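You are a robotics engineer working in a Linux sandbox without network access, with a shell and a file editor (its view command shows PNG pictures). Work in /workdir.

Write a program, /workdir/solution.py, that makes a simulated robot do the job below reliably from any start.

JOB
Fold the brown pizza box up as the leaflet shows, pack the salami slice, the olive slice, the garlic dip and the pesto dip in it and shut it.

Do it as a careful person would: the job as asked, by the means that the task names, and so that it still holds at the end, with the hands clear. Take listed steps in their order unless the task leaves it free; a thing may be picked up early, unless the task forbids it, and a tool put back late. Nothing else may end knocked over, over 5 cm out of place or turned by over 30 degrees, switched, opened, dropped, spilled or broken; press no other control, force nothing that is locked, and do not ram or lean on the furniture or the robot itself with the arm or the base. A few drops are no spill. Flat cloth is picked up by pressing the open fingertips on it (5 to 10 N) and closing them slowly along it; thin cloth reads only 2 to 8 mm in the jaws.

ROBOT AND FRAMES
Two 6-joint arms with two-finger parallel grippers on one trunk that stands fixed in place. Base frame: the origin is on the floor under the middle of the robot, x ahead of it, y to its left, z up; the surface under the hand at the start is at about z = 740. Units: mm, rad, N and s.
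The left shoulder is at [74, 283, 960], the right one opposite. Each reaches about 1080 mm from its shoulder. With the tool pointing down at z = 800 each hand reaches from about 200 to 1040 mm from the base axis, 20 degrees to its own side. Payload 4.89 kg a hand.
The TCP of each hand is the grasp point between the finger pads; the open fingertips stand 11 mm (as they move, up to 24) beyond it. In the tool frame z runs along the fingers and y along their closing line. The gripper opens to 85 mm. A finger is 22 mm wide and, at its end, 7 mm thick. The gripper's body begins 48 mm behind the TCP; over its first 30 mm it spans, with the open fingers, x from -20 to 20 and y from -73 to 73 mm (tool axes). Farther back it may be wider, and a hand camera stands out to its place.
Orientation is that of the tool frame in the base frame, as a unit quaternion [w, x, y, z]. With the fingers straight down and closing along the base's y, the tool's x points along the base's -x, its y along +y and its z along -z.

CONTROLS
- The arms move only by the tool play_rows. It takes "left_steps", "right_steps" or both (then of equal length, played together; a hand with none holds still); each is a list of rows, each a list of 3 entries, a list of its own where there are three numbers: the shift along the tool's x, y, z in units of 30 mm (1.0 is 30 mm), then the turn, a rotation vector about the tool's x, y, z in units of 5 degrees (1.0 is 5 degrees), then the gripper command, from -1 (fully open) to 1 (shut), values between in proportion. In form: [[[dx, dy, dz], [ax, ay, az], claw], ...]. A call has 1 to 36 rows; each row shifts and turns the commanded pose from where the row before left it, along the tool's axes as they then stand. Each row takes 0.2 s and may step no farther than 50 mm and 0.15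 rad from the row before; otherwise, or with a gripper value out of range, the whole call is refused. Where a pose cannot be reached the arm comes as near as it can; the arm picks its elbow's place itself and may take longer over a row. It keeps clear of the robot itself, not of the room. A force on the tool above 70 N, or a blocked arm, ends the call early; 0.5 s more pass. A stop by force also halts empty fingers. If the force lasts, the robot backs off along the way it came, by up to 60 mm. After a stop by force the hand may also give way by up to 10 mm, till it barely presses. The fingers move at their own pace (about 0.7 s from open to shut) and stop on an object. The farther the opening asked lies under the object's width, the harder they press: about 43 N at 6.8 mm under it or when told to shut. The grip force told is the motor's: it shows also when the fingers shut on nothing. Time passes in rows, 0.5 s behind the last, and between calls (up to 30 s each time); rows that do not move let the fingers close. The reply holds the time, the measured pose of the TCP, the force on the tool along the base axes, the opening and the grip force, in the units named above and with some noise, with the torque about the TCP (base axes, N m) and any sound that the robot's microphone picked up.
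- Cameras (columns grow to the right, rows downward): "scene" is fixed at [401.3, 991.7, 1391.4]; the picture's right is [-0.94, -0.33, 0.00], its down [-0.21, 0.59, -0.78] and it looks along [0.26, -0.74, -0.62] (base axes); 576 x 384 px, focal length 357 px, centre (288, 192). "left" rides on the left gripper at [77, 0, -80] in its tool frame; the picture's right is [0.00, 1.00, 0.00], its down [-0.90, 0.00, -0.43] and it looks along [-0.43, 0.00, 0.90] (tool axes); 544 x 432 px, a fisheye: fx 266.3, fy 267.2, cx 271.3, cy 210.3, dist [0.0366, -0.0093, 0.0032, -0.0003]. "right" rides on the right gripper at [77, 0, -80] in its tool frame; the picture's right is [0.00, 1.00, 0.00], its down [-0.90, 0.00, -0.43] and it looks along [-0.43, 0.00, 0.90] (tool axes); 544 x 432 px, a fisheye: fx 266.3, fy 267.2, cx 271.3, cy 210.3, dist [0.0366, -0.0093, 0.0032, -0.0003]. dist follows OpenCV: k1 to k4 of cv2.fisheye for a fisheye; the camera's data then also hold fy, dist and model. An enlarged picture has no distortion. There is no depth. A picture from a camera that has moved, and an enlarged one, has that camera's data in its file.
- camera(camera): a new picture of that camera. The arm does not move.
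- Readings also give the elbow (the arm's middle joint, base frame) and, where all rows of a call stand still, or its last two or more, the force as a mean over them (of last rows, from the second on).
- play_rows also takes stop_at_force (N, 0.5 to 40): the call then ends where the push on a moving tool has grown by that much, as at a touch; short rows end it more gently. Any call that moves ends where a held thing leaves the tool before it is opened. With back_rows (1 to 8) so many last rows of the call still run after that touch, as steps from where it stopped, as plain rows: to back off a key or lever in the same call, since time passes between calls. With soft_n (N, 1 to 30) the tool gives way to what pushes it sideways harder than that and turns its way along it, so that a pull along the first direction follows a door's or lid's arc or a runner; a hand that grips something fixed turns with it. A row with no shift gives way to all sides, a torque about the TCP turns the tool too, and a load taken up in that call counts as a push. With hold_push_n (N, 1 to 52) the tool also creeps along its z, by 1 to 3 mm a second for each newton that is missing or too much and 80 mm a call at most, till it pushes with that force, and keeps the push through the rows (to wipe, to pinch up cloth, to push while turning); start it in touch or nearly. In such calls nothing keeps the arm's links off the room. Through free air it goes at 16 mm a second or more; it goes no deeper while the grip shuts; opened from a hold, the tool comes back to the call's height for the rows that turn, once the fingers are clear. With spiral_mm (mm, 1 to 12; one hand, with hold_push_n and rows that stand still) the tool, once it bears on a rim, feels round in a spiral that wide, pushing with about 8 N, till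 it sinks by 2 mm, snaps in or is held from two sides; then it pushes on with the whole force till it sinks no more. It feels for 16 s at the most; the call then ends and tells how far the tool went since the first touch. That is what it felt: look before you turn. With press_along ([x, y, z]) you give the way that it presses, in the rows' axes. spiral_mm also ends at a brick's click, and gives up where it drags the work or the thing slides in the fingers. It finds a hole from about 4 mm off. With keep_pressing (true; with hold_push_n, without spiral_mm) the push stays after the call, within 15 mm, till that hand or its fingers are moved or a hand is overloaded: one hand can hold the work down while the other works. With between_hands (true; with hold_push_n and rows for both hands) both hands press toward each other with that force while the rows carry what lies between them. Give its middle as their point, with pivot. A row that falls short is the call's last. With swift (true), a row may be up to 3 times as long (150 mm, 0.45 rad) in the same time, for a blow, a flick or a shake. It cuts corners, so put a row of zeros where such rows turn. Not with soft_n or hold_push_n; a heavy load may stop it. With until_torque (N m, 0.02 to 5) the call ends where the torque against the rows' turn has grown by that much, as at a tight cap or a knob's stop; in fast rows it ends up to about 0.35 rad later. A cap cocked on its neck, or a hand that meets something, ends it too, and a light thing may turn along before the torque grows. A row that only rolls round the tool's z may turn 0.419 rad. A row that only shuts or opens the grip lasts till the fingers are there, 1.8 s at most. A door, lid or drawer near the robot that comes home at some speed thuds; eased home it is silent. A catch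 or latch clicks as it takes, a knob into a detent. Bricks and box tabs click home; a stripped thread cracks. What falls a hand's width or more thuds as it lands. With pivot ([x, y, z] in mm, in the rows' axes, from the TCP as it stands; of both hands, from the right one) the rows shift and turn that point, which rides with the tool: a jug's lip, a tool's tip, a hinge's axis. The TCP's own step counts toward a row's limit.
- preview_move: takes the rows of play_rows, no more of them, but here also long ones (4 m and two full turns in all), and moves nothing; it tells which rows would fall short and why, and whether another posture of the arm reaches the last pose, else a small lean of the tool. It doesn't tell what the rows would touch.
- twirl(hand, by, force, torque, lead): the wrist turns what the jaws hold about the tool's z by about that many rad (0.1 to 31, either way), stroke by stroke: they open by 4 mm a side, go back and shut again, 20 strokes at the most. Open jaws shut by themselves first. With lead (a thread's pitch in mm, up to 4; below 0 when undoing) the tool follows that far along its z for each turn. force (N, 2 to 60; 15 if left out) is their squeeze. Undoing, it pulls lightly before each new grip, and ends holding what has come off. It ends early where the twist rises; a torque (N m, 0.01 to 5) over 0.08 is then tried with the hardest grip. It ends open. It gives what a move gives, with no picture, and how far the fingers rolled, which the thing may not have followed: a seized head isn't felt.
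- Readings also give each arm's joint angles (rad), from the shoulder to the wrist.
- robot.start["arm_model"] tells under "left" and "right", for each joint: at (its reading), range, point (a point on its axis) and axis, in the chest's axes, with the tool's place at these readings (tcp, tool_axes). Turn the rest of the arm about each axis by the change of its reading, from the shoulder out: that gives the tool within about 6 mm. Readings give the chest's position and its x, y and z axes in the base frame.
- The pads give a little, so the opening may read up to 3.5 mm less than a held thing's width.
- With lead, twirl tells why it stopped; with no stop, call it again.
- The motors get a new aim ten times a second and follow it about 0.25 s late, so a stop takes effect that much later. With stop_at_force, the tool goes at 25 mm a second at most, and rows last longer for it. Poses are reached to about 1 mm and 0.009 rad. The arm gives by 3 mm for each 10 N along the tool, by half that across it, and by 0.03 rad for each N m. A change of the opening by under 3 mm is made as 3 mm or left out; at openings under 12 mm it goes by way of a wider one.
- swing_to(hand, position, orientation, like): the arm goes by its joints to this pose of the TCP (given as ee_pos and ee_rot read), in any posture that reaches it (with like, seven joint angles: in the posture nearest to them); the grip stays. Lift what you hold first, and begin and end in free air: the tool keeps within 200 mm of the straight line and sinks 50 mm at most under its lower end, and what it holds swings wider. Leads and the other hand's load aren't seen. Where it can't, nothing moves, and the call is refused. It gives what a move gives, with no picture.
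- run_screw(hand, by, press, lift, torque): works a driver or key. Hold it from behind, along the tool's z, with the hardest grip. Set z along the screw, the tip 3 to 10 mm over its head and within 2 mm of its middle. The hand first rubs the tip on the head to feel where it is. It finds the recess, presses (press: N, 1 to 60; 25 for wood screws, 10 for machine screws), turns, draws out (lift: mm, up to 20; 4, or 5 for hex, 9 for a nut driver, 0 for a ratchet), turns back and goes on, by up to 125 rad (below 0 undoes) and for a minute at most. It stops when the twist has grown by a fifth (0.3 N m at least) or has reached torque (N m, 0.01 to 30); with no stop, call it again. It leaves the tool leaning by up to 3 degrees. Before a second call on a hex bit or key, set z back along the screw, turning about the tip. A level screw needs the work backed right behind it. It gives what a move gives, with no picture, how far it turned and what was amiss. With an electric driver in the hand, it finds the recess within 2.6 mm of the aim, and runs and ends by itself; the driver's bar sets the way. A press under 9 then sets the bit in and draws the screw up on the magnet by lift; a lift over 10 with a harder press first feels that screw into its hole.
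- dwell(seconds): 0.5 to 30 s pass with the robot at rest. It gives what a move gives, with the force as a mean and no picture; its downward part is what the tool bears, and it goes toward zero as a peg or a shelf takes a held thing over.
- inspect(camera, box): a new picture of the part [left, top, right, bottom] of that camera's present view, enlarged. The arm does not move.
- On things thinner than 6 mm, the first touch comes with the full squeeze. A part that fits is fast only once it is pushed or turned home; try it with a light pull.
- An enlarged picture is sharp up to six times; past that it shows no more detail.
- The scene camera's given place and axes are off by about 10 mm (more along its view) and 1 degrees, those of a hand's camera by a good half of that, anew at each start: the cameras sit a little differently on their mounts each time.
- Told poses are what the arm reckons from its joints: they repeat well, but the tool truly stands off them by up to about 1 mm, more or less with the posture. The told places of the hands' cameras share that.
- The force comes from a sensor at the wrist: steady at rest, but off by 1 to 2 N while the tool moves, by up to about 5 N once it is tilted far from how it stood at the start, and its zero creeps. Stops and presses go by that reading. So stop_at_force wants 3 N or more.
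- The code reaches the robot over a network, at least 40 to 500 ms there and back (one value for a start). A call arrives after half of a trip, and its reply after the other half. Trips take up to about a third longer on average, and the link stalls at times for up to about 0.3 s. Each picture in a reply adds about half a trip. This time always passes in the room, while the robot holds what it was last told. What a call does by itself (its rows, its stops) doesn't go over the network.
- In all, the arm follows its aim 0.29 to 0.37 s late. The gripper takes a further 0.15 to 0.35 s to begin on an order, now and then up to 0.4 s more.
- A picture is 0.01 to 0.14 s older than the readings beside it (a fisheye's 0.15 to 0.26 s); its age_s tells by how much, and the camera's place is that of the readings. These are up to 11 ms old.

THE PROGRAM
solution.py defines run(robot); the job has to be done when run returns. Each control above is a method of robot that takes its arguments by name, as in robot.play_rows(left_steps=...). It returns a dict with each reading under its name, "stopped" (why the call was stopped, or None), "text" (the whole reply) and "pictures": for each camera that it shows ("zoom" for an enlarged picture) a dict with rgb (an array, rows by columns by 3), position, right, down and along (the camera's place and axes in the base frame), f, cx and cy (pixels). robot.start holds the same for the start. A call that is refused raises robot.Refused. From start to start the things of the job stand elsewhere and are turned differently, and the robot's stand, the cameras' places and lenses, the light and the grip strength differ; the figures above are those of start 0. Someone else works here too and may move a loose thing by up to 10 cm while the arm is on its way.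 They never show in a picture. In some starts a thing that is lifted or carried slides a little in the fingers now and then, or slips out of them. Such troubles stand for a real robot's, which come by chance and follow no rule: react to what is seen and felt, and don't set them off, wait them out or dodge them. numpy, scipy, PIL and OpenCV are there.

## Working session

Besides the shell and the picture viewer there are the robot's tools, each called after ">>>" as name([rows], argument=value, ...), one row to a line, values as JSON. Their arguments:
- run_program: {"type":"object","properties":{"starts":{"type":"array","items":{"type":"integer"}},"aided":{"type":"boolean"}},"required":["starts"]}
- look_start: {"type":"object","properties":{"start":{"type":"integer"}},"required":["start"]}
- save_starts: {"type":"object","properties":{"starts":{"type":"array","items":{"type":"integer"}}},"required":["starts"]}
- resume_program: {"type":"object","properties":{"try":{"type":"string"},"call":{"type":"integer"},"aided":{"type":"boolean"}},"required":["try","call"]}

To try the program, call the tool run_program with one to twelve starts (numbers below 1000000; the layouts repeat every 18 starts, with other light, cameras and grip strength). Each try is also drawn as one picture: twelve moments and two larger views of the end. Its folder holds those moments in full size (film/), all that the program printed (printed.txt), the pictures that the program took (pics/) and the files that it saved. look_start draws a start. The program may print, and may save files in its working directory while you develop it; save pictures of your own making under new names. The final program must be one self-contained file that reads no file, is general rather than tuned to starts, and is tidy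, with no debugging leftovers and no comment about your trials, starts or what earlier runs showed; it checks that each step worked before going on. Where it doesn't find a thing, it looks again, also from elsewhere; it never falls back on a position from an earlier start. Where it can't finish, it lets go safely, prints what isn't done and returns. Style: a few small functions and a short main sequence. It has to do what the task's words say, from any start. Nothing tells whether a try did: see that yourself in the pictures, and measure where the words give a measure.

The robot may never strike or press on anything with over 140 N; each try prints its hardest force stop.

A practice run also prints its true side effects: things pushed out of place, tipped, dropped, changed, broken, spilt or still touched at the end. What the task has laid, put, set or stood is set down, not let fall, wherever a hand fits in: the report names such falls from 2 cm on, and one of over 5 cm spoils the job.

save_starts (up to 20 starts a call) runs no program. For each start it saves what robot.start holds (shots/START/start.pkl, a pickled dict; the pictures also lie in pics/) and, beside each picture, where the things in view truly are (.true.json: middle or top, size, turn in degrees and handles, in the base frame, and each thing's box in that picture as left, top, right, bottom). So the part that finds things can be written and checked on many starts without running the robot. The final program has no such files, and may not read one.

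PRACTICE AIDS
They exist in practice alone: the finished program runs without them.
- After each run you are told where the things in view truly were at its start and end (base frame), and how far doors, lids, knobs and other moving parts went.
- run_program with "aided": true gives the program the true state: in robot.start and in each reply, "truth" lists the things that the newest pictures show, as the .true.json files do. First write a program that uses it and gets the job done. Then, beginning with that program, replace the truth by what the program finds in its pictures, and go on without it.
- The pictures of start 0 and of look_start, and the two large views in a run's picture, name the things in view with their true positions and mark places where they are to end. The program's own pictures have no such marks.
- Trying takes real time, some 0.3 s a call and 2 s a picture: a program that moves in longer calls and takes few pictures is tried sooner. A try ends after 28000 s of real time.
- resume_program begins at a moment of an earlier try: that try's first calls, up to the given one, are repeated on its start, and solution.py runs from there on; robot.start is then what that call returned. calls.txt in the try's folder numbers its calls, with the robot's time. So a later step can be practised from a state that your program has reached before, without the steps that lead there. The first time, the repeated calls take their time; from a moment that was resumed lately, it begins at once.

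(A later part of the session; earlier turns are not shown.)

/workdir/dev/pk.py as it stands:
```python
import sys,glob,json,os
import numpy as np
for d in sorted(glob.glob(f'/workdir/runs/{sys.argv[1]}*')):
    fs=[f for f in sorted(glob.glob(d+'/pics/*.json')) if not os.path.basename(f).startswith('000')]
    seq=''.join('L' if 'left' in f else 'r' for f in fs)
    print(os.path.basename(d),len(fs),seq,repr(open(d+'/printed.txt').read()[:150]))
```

>>> run_program(starts=[112,113,114,115,116,117,118,119,120,121,122,123], aided=false)

```text
start 112: the program ran to its end; ended at 838 s after 283 calls; force stops 0; side effects: none; picture: runs/068_start112/film.png
truly, at the start (base frame, mm): brown pizza box middle [730.0, 234.0, 741.0], turned -3.0 degrees; salami slice middle [834.0, -69.0, 760.0], turned 98.0 degrees; brown pizza box inside top [730.0, 236.0, 743.0], turned -3.0 degrees; olive slice middle [753.0, -81.0, 760.0], turned 98.0 degrees; garlic dip middle [676.0, -128.0, 763.0], turned 98.0 degrees; pesto dip middle [627.0, -64.0, 763.0], turned 98.0 degrees; soap valve middle [648.0, -305.0, 752.0], turned -90.0 degrees; pump spring middle [678.0, -375.0, 753.0], turned -90.0 degrees; pump piston middle [748.0, -330.0, 754.0], turned -90.0 degrees; bristle head middle [578.0, -375.0, 759.0], turned -90.0 degrees; brown pizza box left back ear middle [620.0, 361.0, 741.0], turned to 0.0 degrees (shut 90.0, open 0.0); brown pizza box left side middle [614.0, 240.0, 741.0], turned to 0.0 degrees (shut 90.0, open 0.0); brush stand middle [658.0, -490.0, 751.0], turned -90.0 degrees; serving board middle [736.0, -84.0, 745.0], turned 98.0 degrees; brown pizza box left lid wing middle [636.0, 481.0, 741.0], turned to 0.0 degrees (shut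 90.0, open 0.0); brown pizza box back wall middle [737.0, 356.0, 741.0], turned to -0.0 degrees (shut 90.0, open 0.0)
truly, at the end (base frame, mm): brown pizza box middle [666.0, 152.0, 741.0], turned 17.0 degrees; salami slice middle [653.0, 113.0, 753.0], turned 17.0 degrees; brown pizza box inside top [665.0, 154.0, 743.0], turned 17.0 degrees; olive slice middle [632.0, 185.0, 753.0], turned 17.0 degrees; garlic dip middle [726.0, 137.0, 756.0], turned 90.0 degrees; pesto dip middle [707.0, 207.0, 756.0], turned 83.0 degrees; brown pizza box wall top middle [693.0, 63.0, 792.0], turned to 87.7 degrees (shut 90.0, open 0.0); brown pizza box lid flap middle [690.0, 71.0, 771.0], turned to 87.1 degrees (shut 90.0, open 0.0); brown pizza box front wall middle [694.0, 60.0, 767.0], turned to 89.4 degrees (shut 90.0, open 0.0); brown pizza box inner wall middle [692.0, 66.0, 767.0], turned to 91.5 degrees (shut 90.0, open 0.0); brown pizza box lid middle [664.0, 159.0, 791.0], turned to 92.5 degrees (shut 90.0, open 0.0); serving board middle [736.0, -84.0, 745.0], turned 98.0 degrees; brown pizza box right lid wing middle [749.0, 181.0, 772.0], turned to 87.9 degrees (shut 90.0, open 0.0); brown pizza box right side middle [754.0, 179.0, 767.0], turned to 89.7 degrees (shut 90.0, open 0.0); brown pizza box left lid wing middle [581.0, 131.0, 772.0], turned to 88.1 degrees (shut 90.0, open 0.0); brown pizza box left side middle [579.0, 126.0, 767.0], turned to 90.7 degrees (shut 90.0, open 0.0)
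truly, parts that move: brown pizza box left back ear turns from 90 (shut) to 0 (open) degrees: 0 at the start, -10.9 to 145 on the way, 89.5 at the end; brown pizza box left side turns from 90 (shut) to 0 (open) degrees: 0 at the start, 0 to 139.8 on the way, 90.7 at the end; brown pizza box left lid wing turns from 90 (shut) to 0 (open) degrees: 0 at the start, 0 to 156.5 on the way, 88.1 at the end; brown pizza box back wall turns from 90 (shut) to 0 (open) degrees: -0 at the start, -0.1 to 90.5 on the way, 87.4 at the end; brown pizza box right back ear turns from 90 (shut) to 0 (open) degrees: 0 at the start, -7.1 to 144 on the way, 89.4 at the end; brown pizza box lid turns from 90 (shut) to 0 (open) degrees: 0 at the start, -0.5 to 92.5 on the way, 92.5 at the end; brown pizza box right side turns from 90 (shut) to 0 (open) degrees: 0 at the start, 0 to 138 on the way, 89.7 at the end; brown pizza box right lid wing turns from 90 (shut) to 0 (open) degrees: 0 at the start, 0 to 155.7 on the way, 87.9 at the end

start 113: the program ran to its end; ended at 789 s after 280 calls; force stops 0; side effects: none; picture: runs/068_start113/film.png
truly, at the start (base frame, mm): brown pizza box middle [804.0, 150.0, 741.0], turned -6.0 degrees; salami slice middle [952.0, -218.0, 760.0], turned 77.0 degrees; brown pizza box inside top [804.0, 152.0, 743.0], turned -6.0 degrees; olive slice middle [872.0, -200.0, 760.0], turned 77.0 degrees; garlic dip middle [784.0, -215.0, 763.0], turned 77.0 degrees; pesto dip middle [760.0, -138.0, 763.0], turned 77.0 degrees; soap valve middle [748.0, -405.0, 752.0], turned -90.0 degrees; bristle head middle [678.0, -475.0, 759.0], turned -90.0 degrees; pump spring middle [778.0, -475.0, 753.0], turned -90.0 degrees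; serving board middle [855.0, -196.0, 745.0], turned 77.0 degrees; pump piston middle [848.0, -430.0, 754.0], turned -90.0 degrees; brown pizza box left side middle [688.0, 161.0, 741.0], turned to 0.0 degrees (shut 90.0, open 0.0); brown pizza box left back ear middle [700.0, 282.0, 741.0], turned to 0.0 degrees (shut 90.0, open 0.0); brown pizza box left front ear middle [676.0, 40.0, 741.0], turned to -0.0 degrees (shut 90.0, open 0.0); brown pizza box inner wall middle [786.0, -27.0, 741.0], turned to 0.0 degrees (shut 90.0, open 0.0); brush stand middle [758.0, -590.0, 751.0], turned -90.0 degrees
truly, at the end (base frame, mm): brown pizza box middle [766.0, 135.0, 741.0], turned 20.0 degrees; salami slice middle [756.0, 96.0, 753.0], turned 20.0 degrees; brown pizza box inside top [766.0, 136.0, 743.0], turned 20.0 degrees; olive slice middle [730.0, 164.0, 753.0], turned 20.0 degrees; garlic dip middle [826.0, 122.0, 756.0], turned 81.0 degrees; pesto dip middle [801.0, 191.0, 756.0], turned 76.0 degrees; brown pizza box wall top middle [799.0, 47.0, 792.0], turned to 87.2 degrees (shut 90.0, open 0.0); brown pizza box lid flap middle [796.0, 55.0, 772.0], turned to 87.5 degrees (shut 90.0, open 0.0); brown pizza box front wall middle [800.0, 44.0, 767.0], turned to 89.4 degrees (shut 90.0, open 0.0); brown pizza box inner wall middle [797.0, 51.0, 767.0], turned to 92.0 degrees (shut 90.0, open 0.0); brown pizza box lid middle [764.0, 142.0, 792.0], turned to 92.1 degrees (shut 90.0, open 0.0); brown pizza box right lid wing middle [845.0, 168.0, 773.0], turned to 94.9 degrees (shut 90.0, open 0.0); brown pizza box right side middle [852.0, 166.0, 767.0], turned to 90.3 degrees (shut 90.0, open 0.0); brown pizza box left lid wing middle [685.0, 109.0, 773.0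], turned to 93.6 degrees (shut 90.0, open 0.0); brown pizza box left side middle [681.0, 104.0, 767.0], turned to 90.6 degrees (shut 90.0, open 0.0); serving board middle [855.0, -196.0, 745.0], turned 77.0 degrees
truly, parts that move: brown pizza box left side turns from 90 (shut) to 0 (open) degrees: 0 at the start, 0 to 138.1 on the way, 90.6 at the end; brown pizza box left back ear turns from 90 (shut) to 0 (open) degrees: 0 at the start, -7.2 to 144.6 on the way, 89.5 at the end; brown pizza box left front ear turns from 90 (shut) to 0 (open) degrees: -0 at the start, -7.2 to 147.2 on the way, 89.6 at the end; brown pizza box inner wall turns from 90 (shut) to 0 (open) degrees: 0 at the start, 0 to 108.7 on the way, 92 at the end; brown pizza box back wall turns from 90 (shut) to 0 (open) degrees: -0 at the start, -0 to 90.5 on the way, 87.4 at the end; brown pizza box right back ear turns from 90 (shut) to 0 (open) degrees: 0 at the start, -7.5 to 143.5 on the way, 89.5 at the end; brown pizza box lid turns from 90 (shut) to 0 (open) degrees: 0 at the start, -0.5 to 92.1 on the way, 92.1 at the end; brown pizza box right side turns from 90 (shut) to 0 (open) degrees: 0 at the start, 0 to 138.2 on the way, 90.3 at the end

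start 114: the program ran to its end; ended at 854 s after 303 calls; force stops 0; side effects: none; picture: runs/068_start114/film.png
truly, at the start (base frame, mm): brown pizza box middle [700.0, 134.0, 741.0], turned 22.0 degrees; salami slice middle [847.0, -232.0, 760.0], turned 76.0 degrees; brown pizza box inside top [700.0, 135.0, 743.0], turned 22.0 degrees; olive slice middle [767.0, -212.0, 760.0], turned 76.0 degrees; garlic dip middle [678.0, -225.0, 763.0], turned 76.0 degrees; pesto dip middle [656.0, -148.0, 763.0], turned 76.0 degrees; soap valve middle [648.0, -355.0, 752.0], turned -90.0 degrees; serving board middle [750.0, -207.0, 745.0], turned 76.0 degrees; brown pizza box back wall middle [655.0, 246.0, 741.0], turned to -0.0 degrees (shut 90.0, open 0.0); pump piston middle [748.0, -380.0, 754.0], turned -90.0 degrees; bristle head middle [578.0, -425.0, 759.0], turned -90.0 degrees; pump spring middle [678.0, -425.0, 753.0], turned -90.0 degrees; brown pizza box left back ear middle [547.0, 202.0, 741.0], turned to 0.0 degrees (shut 90.0, open 0.0); brown pizza box lid middle [611.0, 354.0, 741.0], turned to -0.0 degrees (shut 90.0, open 0.0); brown pizza box left lid wing middle [511.0, 317.0, 741.0], turned to 0.0 degrees (shut 90.0, open 0.0); brown pizza box left side middle [592.0, 90.0, 741.0], turned to 0.0 degrees (shut 90.0, open 0.0)
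truly, at the end (base frame, mm): brown pizza box middle [666.0, 156.0, 741.0], turned 17.0 degrees; salami slice middle [655.0, 118.0, 753.0], turned 17.0 degrees; brown pizza box inside top [665.0, 157.0, 743.0], turned 17.0 degrees; olive slice middle [632.0, 189.0, 753.0], turned 17.0 degrees; garlic dip middle [725.0, 140.0, 756.0], turned 99.0 degrees; pesto dip middle [705.0, 212.0, 756.0], turned 70.0 degrees; brown pizza box wall top middle [693.0, 66.0, 792.0], turned to 87.2 degrees (shut 90.0, open 0.0); brown pizza box lid flap middle [691.0, 74.0, 771.0], turned to 87.2 degrees (shut 90.0, open 0.0); brown pizza box front wall middle [694.0, 63.0, 767.0], turned to 89.4 degrees (shut 90.0, open 0.0); brown pizza box inner wall middle [692.0, 70.0, 767.0], turned to 92.0 degrees (shut 90.0, open 0.0); brown pizza box lid middle [664.0, 163.0, 792.0], turned to 92.4 degrees (shut 90.0, open 0.0); brown pizza box right lid wing middle [747.0, 184.0, 772.0], turned to 92.2 degrees (shut 90.0, open 0.0); brown pizza box right side middle [753.0, 182.0, 767.0], turned to 90.7 degrees (shut 90.0, open 0.0); brown pizza box left lid wing middle [582.0, 134.0, 772.0], turned to 92.9 degrees (shut 90.0, open 0.0); brown pizza box left side middle [578.0, 129.0, 767.0], turned to 90.6 degrees (shut 90.0, open 0.0); brown pizza box back wall middle [637.0, 249.0, 767.0], turned to 87.5 degrees (shut 90.0, open 0.0)
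truly, parts that move: brown pizza box back wall turns from 90 (shut) to 0 (open) degrees: -0 at the start, -0 to 90.5 on the way, 87.5 at the end; brown pizza box left back ear turns from 90 (shut) to 0 (open) degrees: 0 at the start, -10.6 to 144.5 on the way, 89.5 at the end; brown pizza box lid turns from 90 (shut) to 0 (open) degrees: -0 at the start, -0.5 to 92.4 on the way, 92.4 at the end; brown pizza box left lid wing turns from 90 (shut) to 0 (open) degrees: 0 at the start, 0 to 156 on the way, 92.9 at the end; brown pizza box left side turns from 90 (shut) to 0 (open) degrees: 0 at the start, 0 to 139.7 on the way, 90.6 at the end; brown pizza box right back ear turns from 90 (shut) to 0 (open) degrees: 0 at the start, -6.7 to 145 on the way, 89.5 at the end; brown pizza box right lid wing turns from 90 (shut) to 0 (open) degrees: 0 at the start, 0 to 154.7 on the way, 92.2 at the end; brown pizza box lid flap turns from 90 (shut) to 0 (open) degrees: 0 at the start, 0 to 112.3 on the way, 87.2 at the end

start 115: the program ran to its end; ended at 732 s after 276 calls; force stops 0; side effects: none; picture: runs/068_start115/film.png
truly, at the start (base frame, mm): brown pizza box middle [743.0, 178.0, 741.0], turned -4.0 degrees; salami slice middle [906.0, -225.0, 760.0], turned 70.0 degrees; brown pizza box inside top [743.0, 180.0, 743.0], turned -4.0 degrees; olive slice middle [829.0, -197.0, 760.0], turned 70.0 degrees; garlic dip middle [739.0, -202.0, 763.0], turned 70.0 degrees; pesto dip middle [725.0, -123.0, 763.0], turned 70.0 degrees; bristle head middle [628.0, -425.0, 759.0], turned -90.0 degrees; soap valve middle [698.0, -355.0, 752.0], turned -90.0 degrees; pump spring middle [728.0, -425.0, 753.0], turned -90.0 degrees;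 brown pizza box left side middle [627.0, 185.0, 741.0], turned to 0.0 degrees (shut 90.0, open 0.0); pump piston middle [798.0, -380.0, 754.0], turned -90.0 degrees; brown pizza box left front ear middle [619.0, 63.0, 741.0], turned to -0.0 degrees (shut 90.0, open 0.0); brush stand middle [708.0, -540.0, 751.0], turned -90.0 degrees; brown pizza box left back ear middle [634.0, 306.0, 741.0], turned to 0.0 degrees (shut 90.0, open 0.0); brown pizza box front wall middle [736.0, 57.0, 741.0], turned to -0.0 degrees (shut 90.0, open 0.0); serving board middle [812.0, -191.0, 745.0], turned 70.0 degrees
truly, at the end (base frame, mm): brown pizza box middle [720.0, 141.0, 741.0], turned 19.0 degrees; salami slice middle [709.0, 102.0, 753.0], turned 19.0 degrees; brown pizza box inside top [719.0, 142.0, 743.0], turned 19.0 degrees; olive slice middle [683.0, 171.0, 753.0], turned 20.0 degrees; garlic dip middle [782.0, 129.0, 756.0], turned 72.0 degrees; pesto dip middle [756.0, 198.0, 756.0], turned 66.0 degrees; brown pizza box wall top middle [750.0, 52.0, 792.0], turned to 87.5 degrees (shut 90.0, open 0.0); brown pizza box lid flap middle [748.0, 60.0, 772.0], turned to 87.5 degrees (shut 90.0, open 0.0); brown pizza box front wall middle [752.0, 49.0, 767.0], turned to 89.4 degrees (shut 90.0, open 0.0); brown pizza box inner wall middle [749.0, 56.0, 767.0], turned to 91.7 degrees (shut 90.0, open 0.0); brown pizza box lid middle [717.0, 147.0, 792.0], turned to 92.1 degrees (shut 90.0, open 0.0); brown pizza box right lid wing middle [800.0, 172.0, 773.0], turned to 93.6 degrees (shut 90.0, open 0.0); brown pizza box right side middle [806.0, 171.0, 767.0], turned to 90.3 degrees (shut 90.0, open 0.0); brown pizza box left lid wing middle [638.0, 116.0, 773.0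], turned to 93.7 degrees (shut 90.0, open 0.0); brown pizza box left side middle [634.0, 111.0, 767.0], turned to 90.4 degrees (shut 90.0, open 0.0); serving board middle [812.0, -191.0, 745.0], turned 70.0 degrees
truly, parts that move: brown pizza box left side turns from 90 (shut) to 0 (open) degrees: 0 at the start, 0 to 138.5 on the way, 90.4 at the end; brown pizza box left front ear turns from 90 (shut) to 0 (open) degrees: -0 at the start, -8.1 to 144.6 on the way, 89.6 at the end; brown pizza box left back ear turns from 90 (shut) to 0 (open) degrees: 0 at the start, -8.1 to 143.8 on the way, 89.5 at the end; brown pizza box front wall turns from 90 (shut) to 0 (open) degrees: -0 at the start, -0.1 to 90.6 on the way, 89.4 at the end; brown pizza box back wall turns from 90 (shut) to 0 (open) degrees: -0 at the start, -0 to 90.5 on the way, 87.4 at the end; brown pizza box right back ear turns from 90 (shut) to 0 (open) degrees: 0 at the start, -6.4 to 144.6 on the way, 89.5 at the end; brown pizza box lid turns from 90 (shut) to 0 (open) degrees: 0 at the start, -0.5 to 92.1 on the way, 92.1 at the end; brown pizza box right side turns from 90 (shut) to 0 (open) degrees: 0 at the start, 0 to 137.7 on the way, 90.3 at the end

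start 116: the program ran to its end; ended at 755 s after 283 calls; force stops 0; side effects: none; picture: runs/068_start116/film.png
truly, at the start (base frame, mm): brown pizza box middle [774.0, 219.0, 741.0], turned 11.0 degrees; salami slice middle [838.0, -121.0, 760.0], turned -89.0 degrees; brown pizza box inside top [774.0, 221.0, 743.0], turned 11.0 degrees; olive slice middle [920.0, -119.0, 760.0], turned -89.0 degrees; garlic dip middle [1002.0, -83.0, 763.0], turned -89.0 degrees; pesto dip middle [1044.0, -152.0, 763.0], turned -89.0 degrees; soap valve middle [698.0, -305.0, 752.0], turned -90.0 degrees; bristle head middle [628.0, -375.0, 759.0], turned -90.0 degrees; brown pizza box left back ear middle [637.0, 316.0, 741.0], turned to 0.0 degrees (shut 90.0, open 0.0); pump spring middle [728.0, -375.0, 753.0], turned -90.0 degrees; brown pizza box left side middle [660.0, 197.0, 741.0], turned to 0.0 degrees (shut 90.0, open 0.0); pump piston middle [798.0, -330.0, 754.0], turned -90.0 degrees; brown pizza box left lid wing middle [624.0, 436.0, 741.0], turned to 0.0 degrees (shut 90.0, open 0.0); brown pizza box back wall middle [751.0, 339.0, 741.0], turned to -0.0 degrees (shut 90.0, open 0.0); brown pizza box left front ear middle [683.0, 77.0, 741.0], turned to -0.0 degrees (shut 90.0, open 0.0); brush stand middle [708.0, -490.0, 751.0], turned -90.0 degrees
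truly, at the end (base frame, mm): brown pizza box middle [718.0, 142.0, 741.0], turned 19.0 degrees; salami slice middle [705.0, 102.0, 753.0], turned -161.0 degrees; brown pizza box inside top [717.0, 143.0, 743.0], turned 19.0 degrees; olive slice middle [682.0, 173.0, 753.0], turned -161.0 degrees; garlic dip middle [778.0, 128.0, 756.0], turned -89.0 degrees; pesto dip middle [754.0, 197.0, 756.0], turned -85.0 degrees; brown pizza box wall top middle [748.0, 53.0, 792.0], turned to 87.5 degrees (shut 90.0, open 0.0); brown pizza box lid flap middle [745.0, 61.0, 771.0], turned to 87.3 degrees (shut 90.0, open 0.0); brown pizza box front wall middle [749.0, 50.0, 767.0], turned to 89.4 degrees (shut 90.0, open 0.0); brown pizza box inner wall middle [747.0, 57.0, 767.0], turned to 91.7 degrees (shut 90.0, open 0.0); brown pizza box lid middle [716.0, 148.0, 792.0], turned to 92.4 degrees (shut 90.0, open 0.0); brown pizza box right lid wing middle [798.0, 173.0, 772.0], turned to 92.5 degrees (shut 90.0, open 0.0); brown pizza box right side middle [804.0, 171.0, 767.0], turned to 90.7 degrees (shut 90.0, open 0.0); brown pizza box left lid wing middle [635.0, 117.0, 772.0], turned to 92.3 degrees (shut 90.0, open 0.0); brown pizza box left side middle [631.0, 112.0, 767.0], turned to 90.3 degrees (shut 90.0, open 0.0); serving board middle [938.0, -119.0, 745.0], turned -89.0 degrees
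truly, parts that move: brown pizza box left back ear turns from 90 (shut) to 0 (open) degrees: 0 at the start, -9.8 to 145.1 on the way, 89.5 at the end; brown pizza box left side turns from 90 (shut) to 0 (open) degrees: 0 at the start, 0 to 139.3 on the way, 90.3 at the end; brown pizza box left lid wing turns from 90 (shut) to 0 (open) degrees: 0 at the start, 0 to 155 on the way, 92.3 at the end; brown pizza box back wall turns from 90 (shut) to 0 (open) degrees: -0 at the start, -0 to 90.5 on the way, 87.5 at the end; brown pizza box left front ear turns from 90 (shut) to 0 (open) degrees: -0 at the start, -9.8 to 147.1 on the way, 89.6 at the end; brown pizza box right back ear turns from 90 (shut) to 0 (open) degrees: 0 at the start, -7.5 to 144.6 on the way, 89.5 at the end; brown pizza box lid turns from 90 (shut) to 0 (open) degrees: 0 at the start, -0.6 to 92.4 on the way, 92.4 at the end; brown pizza box right side turns from 90 (shut) to 0 (open) degrees: 0 at the start, 0 to 138.2 on the way, 90.7 at the end

start 117: the program ran to its end; ended at 758 s after 279 calls; force stops 0; side effects: none; picture: runs/068_start117/film.png
truly, at the start (base frame, mm): brown pizza box middle [826.0, 96.0, 741.0], turned -9.0 degrees; salami slice middle [723.0, -188.0, 760.0], turned -87.0 degrees; brown pizza box inside top [827.0, 98.0, 743.0], turned -9.0 degrees; olive slice middle [805.0, -184.0, 760.0], turned -87.0 degrees; garlic dip middle [886.0, -145.0, 763.0], turned -87.0 degrees; pesto dip middle [929.0, -213.0, 763.0], turned -87.0 degrees; brown pizza box left side middle [711.0, 115.0, 741.0], turned to 0.0 degrees (shut 90.0, open 0.0); brown pizza box left back ear middle [731.0, 234.0, 741.0], turned to 0.0 degrees (shut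 90.0, open 0.0); brown pizza box left front ear middle [692.0, -6.0, 741.0], turned to -0.0 degrees (shut 90.0, open 0.0); brown pizza box left lid wing middle [760.0, 352.0, 741.0], turned to 0.0 degrees (shut 90.0, open 0.0); bristle head middle [678.0, -475.0, 759.0], turned -90.0 degrees; brown pizza box back wall middle [846.0, 216.0, 741.0], turned to -0.0 degrees (shut 90.0, open 0.0); soap valve middle [748.0, -405.0, 752.0], turned -90.0 degrees; brown pizza box front wall middle [807.0, -24.0, 741.0], turned to -0.0 degrees (shut 90.0, open 0.0); brown pizza box wall top middle [802.0, -52.0, 741.0], turned to -0.0 degrees (shut 90.0, open 0.0); brown pizza box lid middle [865.0, 331.0, 741.0], turned to 0.0 degrees (shut 90.0, open 0.0)
truly, at the end (base frame, mm): brown pizza box middle [767.0, 129.0, 741.0], turned 21.0 degrees; salami slice middle [757.0, 88.0, 753.0], turned -159.0 degrees; brown pizza box inside top [766.0, 131.0, 743.0], turned 21.0 degrees; olive slice middle [730.0, 159.0, 753.0], turned -159.0 degrees; garlic dip middle [830.0, 118.0, 756.0], turned -85.0 degrees; pesto dip middle [800.0, 187.0, 756.0], turned -80.0 degrees; brown pizza box wall top middle [800.0, 42.0, 792.0], turned to 87.8 degrees (shut 90.0, open 0.0); brown pizza box lid flap middle [797.0, 50.0, 773.0], turned to 87.6 degrees (shut 90.0, open 0.0); brown pizza box front wall middle [802.0, 39.0, 767.0], turned to 89.4 degrees (shut 90.0, open 0.0); brown pizza box inner wall middle [799.0, 45.0, 767.0], turned to 91.4 degrees (shut 90.0, open 0.0); brown pizza box lid middle [764.0, 136.0, 793.0], turned to 91.9 degrees (shut 90.0, open 0.0); brown pizza box right lid wing middle [847.0, 164.0, 773.0], turned to 88.5 degrees (shut 90.0, open 0.0); brown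 pizza box right side middle [852.0, 162.0, 767.0], turned to 90.2 degrees (shut 90.0, open 0.0); brown pizza box left lid wing middle [684.0, 101.0, 773.0], turned to 88.9 degrees (shut 90.0, open 0.0); brown pizza box left side middle [681.0, 97.0, 767.0], turned to 90.0 degrees (shut 90.0, open 0.0); leaflet middle [1066.0, 85.0, 885.0], turned -89.0 degrees
truly, parts that move: brown pizza box left side turns from 90 (shut) to 0 (open) degrees: 0 at the start, 0 to 137.9 on the way, 90 at the end; brown pizza box left back ear turns from 90 (shut) to 0 (open) degrees: 0 at the start, -6.9 to 143.6 on the way, 89.4 at the end; brown pizza box left front ear turns from 90 (shut) to 0 (open) degrees: -0 at the start, -6.9 to 143.2 on the way, 89.6 at the end; brown pizza box left lid wing turns from 90 (shut) to 0 (open) degrees: 0 at the start, -0.1 to 156.1 on the way, 88.9 at the end; brown pizza box back wall turns from 90 (shut) to 0 (open) degrees: -0 at the start, -0 to 90.5 on the way, 87.4 at the end; brown pizza box front wall turns from 90 (shut) to 0 (open) degrees: -0 at the start, -0.1 to 90.6 on the way, 89.4 at the end; brown pizza box wall top turns from 90 (shut) to 0 (open) degrees: -0 at the start, -0 to 97.5 on the way, 87.8 at the end; brown pizza box lid turns from 90 (shut) to 0 (open) degrees: 0 at the start, -0.5 to 91.9 on the way, 91.9 at the end

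start 118: the program ran to its end; ended at 788 s after 307 calls; force stops 0; side effects: none; picture: runs/068_start118/film.png
truly, at the start (base frame, mm): brown pizza box middle [634.0, 182.0, 741.0], turned 9.0 degrees; salami slice middle [797.0, -111.0, 760.0], turned 109.0 degrees; brown pizza box inside top [634.0, 184.0, 743.0], turned 9.0 degrees; olive slice middle [719.0, -137.0, 760.0], turned 109.0 degrees; garlic dip middle [652.0, -197.0, 763.0], turned 109.0 degrees; pesto dip middle [592.0, -144.0, 763.0], turned 109.0 degrees; brown pizza box left side middle [518.0, 165.0, 741.0], turned to -0.0 degrees (shut 90.0, open 0.0); soap valve middle [598.0, -305.0, 752.0], turned -90.0 degrees; bristle head middle [528.0, -375.0, 759.0], turned -90.0 degrees; brown pizza box left back ear middle [501.0, 285.0, 741.0], turned to 0.0 degrees (shut 90.0, open 0.0); brown pizza box left front ear middle [537.0, 44.0, 741.0], turned to -0.0 degrees (shut 90.0, open 0.0); brown pizza box back wall middle [616.0, 303.0, 741.0], turned to -0.0 degrees (shut 90.0, open 0.0); pump spring middle [628.0, -375.0, 753.0], turned -90.0 degrees; brown pizza box front wall middle [652.0, 62.0, 741.0], turned to -0.0 degrees (shut 90.0, open 0.0); pump piston middle [698.0, -330.0, 754.0], turned -90.0 degrees; brown pizza box wall top middle [656.0, 34.0, 741.0], turned to -0.0 degrees (shut 90.0, open 0.0)
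truly, at the end (base frame, mm): brown pizza box middle [658.0, 166.0, 741.0], turned 15.0 degrees; salami slice middle [643.0, 128.0, 753.0], turned 15.0 degrees; brown pizza box inside top [658.0, 168.0, 743.0], turned 15.0 degrees; olive slice middle [625.0, 200.0, 753.0], turned 15.0 degrees; garlic dip middle [718.0, 148.0, 756.0], turned 121.0 degrees; pesto dip middle [696.0, 220.0, 756.0], turned 97.0 degrees; brown pizza box wall top middle [683.0, 76.0, 792.0], turned to 86.6 degrees (shut 90.0, open 0.0); brown pizza box lid flap middle [680.0, 84.0, 771.0], turned to 87.2 degrees (shut 90.0, open 0.0); brown pizza box front wall middle [684.0, 73.0, 767.0], turned to 89.4 degrees (shut 90.0, open 0.0); brown pizza box inner wall middle [682.0, 80.0, 767.0], turned to 92.6 degrees (shut 90.0, open 0.0); brown pizza box lid middle [656.0, 173.0, 792.0], turned to 92.4 degrees (shut 90.0, open 0.0); brown pizza box right lid wing middle [740.0, 193.0, 772.0], turned to 92.7 degrees (shut 90.0, open 0.0); brown pizza box right side middle [746.0, 190.0, 767.0], turned to 90.8 degrees (shut 90.0, open 0.0); brown pizza box left lid wing middle [574.0, 148.0, 772.0], turned to 93.2 degrees (shut 90.0, open 0.0); brown pizza box left side middle [570.0, 143.0, 767.0], turned to 90.3 degrees (shut 90.0, open 0.0); serving board middle [702.0, -143.0, 745.0], turned 109.0 degrees
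truly, parts that move: brown pizza box left side turns from 90 (shut) to 0 (open) degrees: -0 at the start, -0 to 140.3 on the way, 90.3 at the end; brown pizza box left back ear turns from 90 (shut) to 0 (open) degrees: 0 at the start, -11.8 to 143.4 on the way, 89.5 at the end; brown pizza box left front ear turns from 90 (shut) to 0 (open) degrees: -0 at the start, -11.8 to 145.9 on the way, 89.6 at the end; brown pizza box back wall turns from 90 (shut) to 0 (open) degrees: -0 at the start, -0 to 90.5 on the way, 87.5 at the end; brown pizza box front wall turns from 90 (shut) to 0 (open) degrees: -0 at the start, -0.1 to 90.6 on the way, 89.4 at the end; brown pizza box wall top turns from 90 (shut) to 0 (open) degrees: -0 at the start, -0 to 97.3 on the way, 86.6 at the end; brown pizza box right back ear turns from 90 (shut) to 0 (open) degrees: 0 at the start, -6.5 to 145.8 on the way, 89.5 at the end; brown pizza box right side turns from 90 (shut) to 0 (open) degrees: 0 at the start, 0 to 137.7 on the way, 90.8 at the end

start 119: the program ran to its end; ended at 736 s after 280 calls; force stops 0; side effects: none; picture: runs/068_start119/film.png
truly, at the start (base frame, mm): brown pizza box middle [745.0, 135.0, 741.0], turned 14.0 degrees; salami slice middle [935.0, -212.0, 760.0], turned 78.0 degrees; brown pizza box inside top [744.0, 136.0, 743.0], turned 14.0 degrees; olive slice middle [854.0, -195.0, 760.0], turned 78.0 degrees; garlic dip middle [766.0, -212.0, 763.0], turned 78.0 degrees; pesto dip middle [742.0, -135.0, 763.0], turned 78.0 degrees; soap valve middle [698.0, -355.0, 752.0], turned -90.0 degrees; bristle head middle [628.0, -425.0, 759.0], turned -90.0 degrees; pump spring middle [728.0, -425.0, 753.0], turned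 -90.0 degrees; brown pizza box left back ear middle [603.0, 225.0, 741.0], turned to 0.0 degrees (shut 90.0, open 0.0); pump piston middle [798.0, -380.0, 754.0], turned -90.0 degrees; brown pizza box left lid wing middle [584.0, 344.0, 741.0], turned to 0.0 degrees (shut 90.0, open 0.0); brown pizza box left side middle [631.0, 107.0, 741.0], turned to 0.0 degrees (shut 90.0, open 0.0); brown pizza box back wall middle [716.0, 253.0, 741.0], turned to -0.0 degrees (shut 90.0, open 0.0); brown pizza box lid middle [689.0, 366.0, 741.0], turned to 0.0 degrees (shut 90.0, open 0.0); brush stand middle [708.0, -540.0, 751.0], turned -90.0 degrees
truly, at the end (base frame, mm): brown pizza box middle [715.0, 144.0, 741.0], turned 20.0 degrees; salami slice middle [704.0, 104.0, 753.0], turned 20.0 degrees; brown pizza box inside top [715.0, 145.0, 743.0], turned 20.0 degrees; olive slice middle [679.0, 174.0, 753.0], turned 21.0 degrees; garlic dip middle [777.0, 132.0, 756.0], turned 81.0 degrees; pesto dip middle [751.0, 201.0, 756.0], turned 75.0 degrees; brown pizza box wall top middle [747.0, 56.0, 792.0], turned to 87.6 degrees (shut 90.0, open 0.0); brown pizza box lid flap middle [744.0, 64.0, 771.0], turned to 87.2 degrees (shut 90.0, open 0.0); brown pizza box front wall middle [748.0, 53.0, 767.0], turned to 89.4 degrees (shut 90.0, open 0.0); brown pizza box inner wall middle [746.0, 59.0, 767.0], turned to 91.6 degrees (shut 90.0, open 0.0); brown pizza box lid middle [713.0, 151.0, 792.0], turned to 92.4 degrees (shut 90.0, open 0.0); brown pizza box right lid wing middle [795.0, 176.0, 772.0], turned to 92.9 degrees (shut 90.0, open 0.0); brown pizza box right side middle [802.0, 175.0, 767.0], turned to 89.2 degrees (shut 90.0, open 0.0); brown pizza box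 left lid wing middle [634.0, 119.0, 772.0], turned to 94.3 degrees (shut 90.0, open 0.0); brown pizza box left side middle [629.0, 113.0, 767.0], turned to 89.9 degrees (shut 90.0, open 0.0); serving board middle [837.0, -191.0, 745.0], turned 78.0 degrees
truly, parts that move: brown pizza box left back ear turns from 90 (shut) to 0 (open) degrees: 0 at the start, -9.3 to 143.4 on the way, 89.4 at the end; brown pizza box left lid wing turns from 90 (shut) to 0 (open) degrees: 0 at the start, 0 to 158.2 on the way, 94.3 at the end; brown pizza box left side turns from 90 (shut) to 0 (open) degrees: 0 at the start, 0 to 139.1 on the way, 89.9 at the end; brown pizza box back wall turns from 90 (shut) to 0 (open) degrees: -0 at the start, -0 to 90.5 on the way, 87.5 at the end; brown pizza box lid turns from 90 (shut) to 0 (open) degrees: 0 at the start, -0.5 to 92.4 on the way, 92.4 at the end; brown pizza box right back ear turns from 90 (shut) to 0 (open) degrees: 0 at the start, -5.1 to 142.9 on the way, 89.5 at the end; brown pizza box right side turns from 90 (shut) to 0 (open) degrees: 0 at the start, 0 to 137 on the way, 89.2 at the end; brown pizza box right lid wing turns from 90 (shut) to 0 (open) degrees: 0 at the start, 0 to 156 on the way, 92.9 at the end

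start 120: the program ran to its end; ended at 783 s after 291 calls; force stops 0; side effects: none; picture: runs/068_start120/film.png
truly, at the start (base frame, mm): brown pizza box middle [814.0, 305.0, 741.0], turned 33.0 degrees; salami slice middle [791.0, -80.0, 760.0], turned -78.0 degrees; brown pizza box inside top [813.0, 306.0, 743.0], turned 33.0 degrees; olive slice middle [871.0, -64.0, 760.0], turned -78.0 degrees; garlic dip middle [946.0, -13.0, 763.0], turned -78.0 degrees; pesto dip middle [999.0, -73.0, 763.0], turned -78.0 degrees; brown pizza box left back ear middle [651.0, 343.0, 741.0], turned to 0.0 degrees (shut 90.0, open 0.0); brown pizza box back wall middle [748.0, 407.0, 741.0], turned to -0.0 degrees (shut 90.0, open 0.0); bristle head middle [678.0, -325.0, 759.0], turned -90.0 degrees; soap valve middle [748.0, -255.0, 752.0], turned -90.0 degrees; brown pizza box left lid wing middle [593.0, 449.0, 741.0], turned to 0.0 degrees (shut 90.0, open 0.0); brown pizza box lid middle [685.0, 505.0, 741.0], turned to -0.0 degrees (shut 90.0, open 0.0); brown pizza box left side middle [716.0, 241.0, 741.0], turned to 0.0 degrees (shut 90.0, open 0.0); pump spring middle [778.0, -325.0, 753.0], turned -90.0 degrees; pump piston middle [848.0, -280.0, 754.0], turned -90.0 degrees; brown pizza box right back ear middle [846.0, 470.0, 741.0], turned to 0.0 degrees (shut 90.0, open 0.0)
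truly, at the end (base frame, mm): brown pizza box middle [757.0, 155.0, 741.0], turned 21.0 degrees; salami slice middle [747.0, 118.0, 753.0], turned -159.0 degrees; brown pizza box inside top [756.0, 157.0, 743.0], turned 21.0 degrees; olive slice middle [721.0, 186.0, 753.0], turned -159.0 degrees; garlic dip middle [817.0, 146.0, 756.0], turned -81.0 degrees; pesto dip middle [789.0, 213.0, 756.0], turned -78.0 degrees; brown pizza box wall top middle [790.0, 68.0, 792.0], turned to 87.0 degrees (shut 90.0, open 0.0); brown pizza box lid flap middle [787.0, 76.0, 771.0], turned to 87.1 degrees (shut 90.0, open 0.0); brown pizza box front wall middle [791.0, 65.0, 767.0], turned to 89.4 degrees (shut 90.0, open 0.0); brown pizza box inner wall middle [789.0, 72.0, 767.0], turned to 92.1 degrees (shut 90.0, open 0.0); brown pizza box lid middle [754.0, 162.0, 791.0], turned to 92.5 degrees (shut 90.0, open 0.0); serving board middle [889.0, -60.0, 745.0], turned -78.0 degrees; brown pizza box right lid wing middle [835.0, 190.0, 772.0], turned to 94.5 degrees (shut 90.0, open 0.0); brown pizza box right side middle [842.0, 188.0, 767.0], turned to 89.8 degrees (shut 90.0, open 0.0); brown pizza box left lid wing middle [676.0, 128.0, 772.0], turned to 95.2 degrees (shut 90.0, open 0.0); brown pizza box left side middle [671.0, 123.0, 767.0], turned to 89.8 degrees (shut 90.0, open 0.0)
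truly, parts that move: brown pizza box left back ear turns from 90 (shut) to 0 (open) degrees: 0 at the start, -6.7 to 143.3 on the way, 89.4 at the end; brown pizza box back wall turns from 90 (shut) to 0 (open) degrees: -0 at the start, -0 to 90.5 on the way, 87.5 at the end; brown pizza box left lid wing turns from 90 (shut) to 0 (open) degrees: 0 at the start, -0.2 to 159.5 on the way, 95.2 at the end; brown pizza box lid turns from 90 (shut) to 0 (open) degrees: -0 at the start, -0.5 to 92.5 on the way, 92.5 at the end; brown pizza box left side turns from 90 (shut) to 0 (open) degrees: 0 at the start, 0 to 137.8 on the way, 89.8 at the end; brown pizza box right back ear turns from 90 (shut) to 0 (open) degrees: 0 at the start, -4.3 to 143.5 on the way, 89.4 at the end; brown pizza box right side turns from 90 (shut) to 0 (open) degrees: 0 at the start, 0 to 136.6 on the way, 89.8 at the end; brown pizza box right lid wing turns from 90 (shut) to 0 (open) degrees: 0 at the start, 0 to 158.1 on the way, 94.5 at the end

start 121: the program ran to its end; ended at 758 s after 290 calls; force stops 0; side effects: none; picture: runs/068_start121/film.png
truly, at the start (base frame, mm): brown pizza box middle [695.0, 209.0, 741.0], turned 14.0 degrees; salami slice middle [739.0, -192.0, 760.0], turned -62.0 degrees; brown pizza box inside top [695.0, 211.0, 743.0], turned 14.0 degrees; olive slice middle [811.0, -153.0, 760.0], turned -62.0 degrees; garlic dip middle [868.0, -83.0, 763.0], turned -62.0 degrees; pesto dip middle [936.0, -126.0, 763.0], turned -62.0 degrees; soap valve middle [648.0, -305.0, 752.0], turned -90.0 degrees; bristle head middle [578.0, -375.0, 759.0], turned -90.0 degrees; pump spring middle [678.0, -375.0, 753.0], turned -90.0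 degrees; pump piston middle [748.0, -330.0, 754.0], turned -90.0 degrees; brown pizza box back wall middle [666.0, 328.0, 741.0], turned to -0.0 degrees (shut 90.0, open 0.0); brush stand middle [658.0, -490.0, 751.0], turned -90.0 degrees; serving board middle [827.0, -145.0, 745.0], turned -62.0 degrees; brown pizza box right back ear middle [779.0, 355.0, 741.0], turned to 0.0 degrees (shut 90.0, open 0.0); brown pizza box lid middle [638.0, 441.0, 741.0], turned to 0.0 degrees (shut 90.0, open 0.0); brown pizza box left back ear middle [553.0, 299.0, 741.0], turned to 0.0 degrees (shut 90.0, open 0.0)
truly, at the end (base frame, mm): brown pizza box middle [661.0, 157.0, 741.0], turned 17.0 degrees; salami slice middle [649.0, 118.0, 753.0], turned 17.0 degrees; brown pizza box inside top [660.0, 158.0, 743.0], turned 17.0 degrees; olive slice middle [626.0, 189.0, 753.0], turned 17.0 degrees; garlic dip middle [721.0, 141.0, 756.0], turned -67.0 degrees; pesto dip middle [700.0, 212.0, 756.0], turned -62.0 degrees; brown pizza box wall top middle [688.0, 67.0, 792.0], turned to 87.0 degrees (shut 90.0, open 0.0); brown pizza box lid flap middle [686.0, 75.0, 771.0], turned to 87.3 degrees (shut 90.0, open 0.0); brown pizza box front wall middle [689.0, 64.0, 767.0], turned to 89.4 degrees (shut 90.0, open 0.0); brown pizza box inner wall middle [687.0, 71.0, 767.0], turned to 92.1 degrees (shut 90.0, open 0.0); brown pizza box lid middle [659.0, 163.0, 792.0], turned to 92.3 degrees (shut 90.0, open 0.0); brown pizza box right lid wing middle [742.0, 185.0, 772.0], turned to 92.7 degrees (shut 90.0, open 0.0); brown pizza box right side middle [748.0, 183.0, 767.0], turned to 90.2 degrees (shut 90.0, open 0.0); brown pizza box left lid wing middle [577.0, 135.0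, 772.0], turned to 92.9 degrees (shut 90.0, open 0.0); brown pizza box left side middle [573.0, 130.0, 767.0], turned to 90.6 degrees (shut 90.0, open 0.0); serving board middle [827.0, -145.0, 745.0], turned -62.0 degrees
truly, parts that move: brown pizza box back wall turns from 90 (shut) to 0 (open) degrees: -0 at the start, -0 to 90.5 on the way, 87.5 at the end; brown pizza box right back ear turns from 90 (shut) to 0 (open) degrees: 0 at the start, -8 to 143.7 on the way, 89.5 at the end; brown pizza box lid turns from 90 (shut) to 0 (open) degrees: 0 at the start, -0.5 to 92.3 on the way, 92.3 at the end; brown pizza box left back ear turns from 90 (shut) to 0 (open) degrees: 0 at the start, -8.3 to 144.3 on the way, 89.5 at the end; brown pizza box left side turns from 90 (shut) to 0 (open) degrees: 0 at the start, 0 to 138.6 on the way, 90.6 at the end; brown pizza box right side turns from 90 (shut) to 0 (open) degrees: 0 at the start, 0 to 138.4 on the way, 90.2 at the end; brown pizza box left lid wing turns from 90 (shut) to 0 (open) degrees: 0 at the start, 0 to 156 on the way, 92.9 at the end; brown pizza box right lid wing turns from 90 (shut) to 0 (open) degrees: 0 at the start, 0 to 155.8 on the way, 92.7 at the end

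start 122: the program ran to its end; ended at 853 s after 282 calls; force stops 0; side effects: none; picture: runs/068_start122/film.png
truly, at the start (base frame, mm): brown pizza box middle [681.0, 118.0, 741.0], turned 3.0 degrees; salami slice middle [756.0, -167.0, 760.0], turned 175.0 degrees; brown pizza box inside top [681.0, 120.0, 743.0], turned 3.0 degrees; olive slice middle [749.0, -249.0, 760.0], turned 175.0 degrees; garlic dip middle [776.0, -335.0, 763.0], turned 175.0 degrees; pesto dip middle [703.0, -368.0, 763.0], turned 175.0 degrees; brown pizza box left side middle [564.0, 113.0, 741.0], turned to 0.0 degrees (shut 90.0, open 0.0); soap valve middle [648.0, -405.0, 752.0], turned -90.0 degrees; brown pizza box left back ear middle [558.0, 234.0, 741.0], turned to 0.0 degrees (shut 90.0, open 0.0); bristle head middle [578.0, -475.0, 759.0], turned -90.0 degrees; brown pizza box left front ear middle [571.0, -10.0, 741.0], turned to -0.0 degrees (shut 90.0, open 0.0); pump spring middle [678.0, -475.0, 753.0], turned -90.0 degrees; pump piston middle [748.0, -430.0, 754.0], turned -90.0 degrees; serving board middle [747.0, -267.0, 745.0], turned 175.0 degrees; brown pizza box back wall middle [674.0, 240.0, 741.0], turned to -0.0 degrees (shut 90.0, open 0.0); brown pizza box front wall middle [687.0, -3.0, 741.0], turned to -0.0 degrees (shut 90.0, open 0.0)
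truly, at the end (base frame, mm): brown pizza box middle [666.0, 155.0, 741.0], turned 17.0 degrees; salami slice middle [653.0, 116.0, 753.0], turned -162.0 degrees; brown pizza box inside top [665.0, 156.0, 743.0], turned 17.0 degrees; olive slice middle [633.0, 187.0, 753.0], turned -163.0 degrees; garlic dip middle [728.0, 141.0, 756.0], turned -175.0 degrees; pesto dip middle [707.0, 211.0, 756.0], turned -173.0 degrees; brown pizza box wall top middle [693.0, 65.0, 792.0], turned to 87.5 degrees (shut 90.0, open 0.0); brown pizza box lid flap middle [691.0, 73.0, 770.0], turned to 87.0 degrees (shut 90.0, open 0.0); brown pizza box front wall middle [694.0, 62.0, 767.0], turned to 89.4 degrees (shut 90.0, open 0.0); brown pizza box inner wall middle [692.0, 69.0, 767.0], turned to 91.7 degrees (shut 90.0, open 0.0); brown pizza box lid middle [663.0, 161.0, 791.0], turned to 92.7 degrees (shut 90.0, open 0.0); brown pizza box right lid wing middle [746.0, 184.0, 772.0], turned to 94.0 degrees (shut 90.0, open 0.0); brown pizza box right side middle [753.0, 182.0, 767.0], turned to 89.9 degrees (shut 90.0, open 0.0); brown pizza box left lid wing middle [583.0, 133.0, 772.0], turned to 93.9 degrees (shut 90.0, open 0.0); brown pizza box left side middle [578.0, 127.0, 767.0], turned to 90.5 degrees (shut 90.0, open 0.0); leaflet middle [964.0, 124.0, 885.0], turned -88.0 degrees
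truly, parts that move: brown pizza box left side turns from 90 (shut) to 0 (open) degrees: 0 at the start, 0 to 138.3 on the way, 90.5 at the end; brown pizza box left back ear turns from 90 (shut) to 0 (open) degrees: 0 at the start, -7.8 to 144 on the way, 89.5 at the end; brown pizza box left front ear turns from 90 (shut) to 0 (open) degrees: -0 at the start, -7.8 to 149 on the way, 89.6 at the end; brown pizza box back wall turns from 90 (shut) to 0 (open) degrees: -0 at the start, -0 to 90.5 on the way, 87.5 at the end; brown pizza box front wall turns from 90 (shut) to 0 (open) degrees: -0 at the start, -0.1 to 90.6 on the way, 89.4 at the end; brown pizza box right back ear turns from 90 (shut) to 0 (open) degrees: 0 at the start, -6.1 to 144.7 on the way, 89.4 at the end; brown pizza box lid turns from 90 (shut) to 0 (open) degrees: 0 at the start, -0.5 to 92.7 on the way, 92.7 at the end; brown pizza box right side turns from 90 (shut) to 0 (open) degrees: 0 at the start, 0 to 137.5 on the way, 89.9 at the end

start 123: the program ran to its end; ended at 815 s after 292 calls; force stops 0; side effects: none; picture: runs/068_start123/film.png
truly, at the start (base frame, mm): brown pizza box middle [813.0, 68.0, 741.0], turned 19.0 degrees; salami slice middle [1025.0, -189.0, 760.0], turned 114.0 degrees; brown pizza box inside top [812.0, 70.0, 743.0], turned 19.0 degrees; olive slice middle [950.0, -223.0, 760.0], turned 114.0 degrees; garlic dip middle [889.0, -289.0, 763.0], turned 114.0 degrees; pesto dip middle [824.0, -241.0, 763.0], turned 114.0 degrees; bristle head middle [678.0, -475.0, 759.0], turned -90.0 degrees; soap valve middle [748.0, -405.0, 752.0], turned -90.0 degrees; pump spring middle [778.0, -475.0, 753.0], turned -90.0 degrees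; brown pizza box left back ear middle [663.0, 144.0, 741.0], turned to 0.0 degrees (shut 90.0, open 0.0); brown pizza box left lid wing middle [633.0, 261.0, 741.0], turned to 0.0 degrees (shut 90.0, open 0.0); brown pizza box left side middle [702.0, 30.0, 741.0], turned to 0.0 degrees (shut 90.0, open 0.0); pump piston middle [848.0, -430.0, 754.0], turned -90.0 degrees; brush stand middle [758.0, -590.0, 751.0], turned -90.0 degrees; brown pizza box left front ear middle [742.0, -86.0, 741.0], turned to -0.0 degrees (shut 90.0, open 0.0); brown pizza box back wall middle [773.0, 183.0, 741.0], turned to -0.0 degrees (shut 90.0, open 0.0)
truly, at the end (base frame, mm): brown pizza box middle [763.0, 138.0, 741.0], turned 21.0 degrees; salami slice middle [751.0, 100.0, 753.0], turned -160.0 degrees; brown pizza box inside top [762.0, 140.0, 743.0], turned 21.0 degrees; olive slice middle [726.0, 168.0, 753.0], turned -159.0 degrees; garlic dip middle [824.0, 129.0, 756.0], turned 126.0 degrees; pesto dip middle [797.0, 197.0, 756.0], turned 123.0 degrees; brown pizza box wall top middle [796.0, 51.0, 792.0], turned to 87.3 degrees (shut 90.0, open 0.0); brown pizza box lid flap middle [793.0, 59.0, 772.0], turned to 87.4 degrees (shut 90.0, open 0.0); brown pizza box front wall middle [797.0, 48.0, 767.0], turned to 89.4 degrees (shut 90.0, open 0.0); brown pizza box inner wall middle [795.0, 54.0, 767.0], turned to 91.8 degrees (shut 90.0, open 0.0); brown pizza box lid middle [760.0, 145.0, 792.0], turned to 92.2 degrees (shut 90.0, open 0.0); brown pizza box right lid wing middle [842.0, 172.0, 772.0], turned to 93.6 degrees (shut 90.0, open 0.0); brown pizza box right side middle [848.0, 171.0, 767.0], turned to 90.2 degrees (shut 90.0, open 0.0); brown pizza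 box left lid wing middle [682.0, 111.0, 772.0], turned to 94.0 degrees (shut 90.0, open 0.0); brown pizza box left side middle [677.0, 106.0, 767.0], turned to 90.3 degrees (shut 90.0, open 0.0); leaflet middle [1078.0, 127.0, 885.0], turned -90.0 degrees
truly, parts that move: brown pizza box left back ear turns from 90 (shut) to 0 (open) degrees: 0 at the start, -6.9 to 143.5 on the way, 89.5 at the end; brown pizza box left lid wing turns from 90 (shut) to 0 (open) degrees: 0 at the start, 0 to 157.6 on the way, 94 at the end; brown pizza box left side turns from 90 (shut) to 0 (open) degrees: 0 at the start, 0 to 137.9 on the way, 90.3 at the end; brown pizza box left front ear turns from 90 (shut) to 0 (open) degrees: -0 at the start, -6.9 to 144.1 on the way, 89.6 at the end; brown pizza box back wall turns from 90 (shut) to 0 (open) degrees: -0 at the start, -0 to 90.5 on the way, 87.5 at the end; brown pizza box right back ear turns from 90 (shut) to 0 (open) degrees: 0 at the start, -7.3 to 143.9 on the way, 89.5 at the end; brown pizza box lid turns from 90 (shut) to 0 (open) degrees: 0 at the start, -0.5 to 92.2 on the way, 92.2 at the end; brown pizza box right side turns from 90 (shut) to 0 (open) degrees: 0 at the start, 0 to 138.1 on the way, 90.2 at the end
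```

```bash
cd /workdir && cp solution.py old/solution_068_12of12.py; for d in runs/068_*; do echo -n "$d: "; wc -c < $d/printed.txt; done; python dev/pk.py 068; cat dev/pm.py
```

```text
runs/068_start112: 0
runs/068_start113: 0
runs/068_start114: 0
runs/068_start115: 0
runs/068_start116: 0
runs/068_start117: 0
runs/068_start118: 0
runs/068_start119: 0
runs/068_start120: 0
runs/068_start121: 0
runs/068_start122: 0
runs/068_start123: 0
068_start112 49 LLLLLLrrrLLLrrrrrLLLLLLLLLrrrrrrrrrrrrrrrrrrrrrLr ''
068_start113 49 LLLLLLrrrLLLrrrrrLLLLLLLLLrrrrrrrrrrrrrrrrrrrrrLr ''
068_start114 54 LLLLLLrrrLLLrrrrrLLLLLLLLLrrrrrrrrrrrrrrrrrrrrrrrrrrLr ''
068_start115 50 LLLLLrrrLLLrrrrrLLLLLLLLLrrrrrrrrrrrrrrrrrrrrrrrLr ''
068_start116 49 LLLLLLrrrLLLrrrrrLLLLLLLLLrrrrrrrrrrrrrrrrrrrrrLr ''
068_start117 49 LLLLLLrrrLLLrrrrrLLLLLLLLLrrrrrrrrrrrrrrrrrrrrrLr ''
068_start118 54 LLLLLLrrrLLLrrrrrLLLLLLLLLLLrrrrrrrrrrrrrrrrrrrrrrrrLr ''
068_start119 49 LLLLLLrrrLLLrrrrrLLLLLLLLLrrrrrrrrrrrrrrrrrrrrrLr ''
068_start120 51 LLLLLLLrrrLLLrrrrrLLLLLLLLLrrrrrrrrrrrrrrrrrrrrrrLr ''
068_start121 50 LLLLLLLrrrLLLrrrrrLLLLLLLLLrrrrrrrrrrrrrrrrrrrrrLr ''
068_start122 48 LLLLLrrrLLLrrrrrLLLLLLLLLrrrrrrrrrrrrrrrrrrrrrLr ''
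068_start123 52 LLLLLLrrrLLLrrrrrLLLLLLLLLrrrrrrrrrrrrrrrrrrrrrrrrLr ''
exec(open('/workdir/dev/V.py').read())
d=sys.argv[1]; fs=[f for f in sorted(glob.glob(f'/workdir/runs/{d}/pics/*.png')) if not os.path.basename(f).startswith('000')]
a,b=int(sys.argv[2]),int(sys.argv[3]); ims=[]
for f in fs[a:b]:
    im=cv2.resize(cv2.imread(f)[...,::-1].copy(),None,fx=.45,fy=.45,interpolation=cv2.INTER_AREA); cv2.putText(im,os.path.basename(f)[:5],(2,14),0,.5,(255,255,0),1); ims.append(im)
save(ims,6)
```

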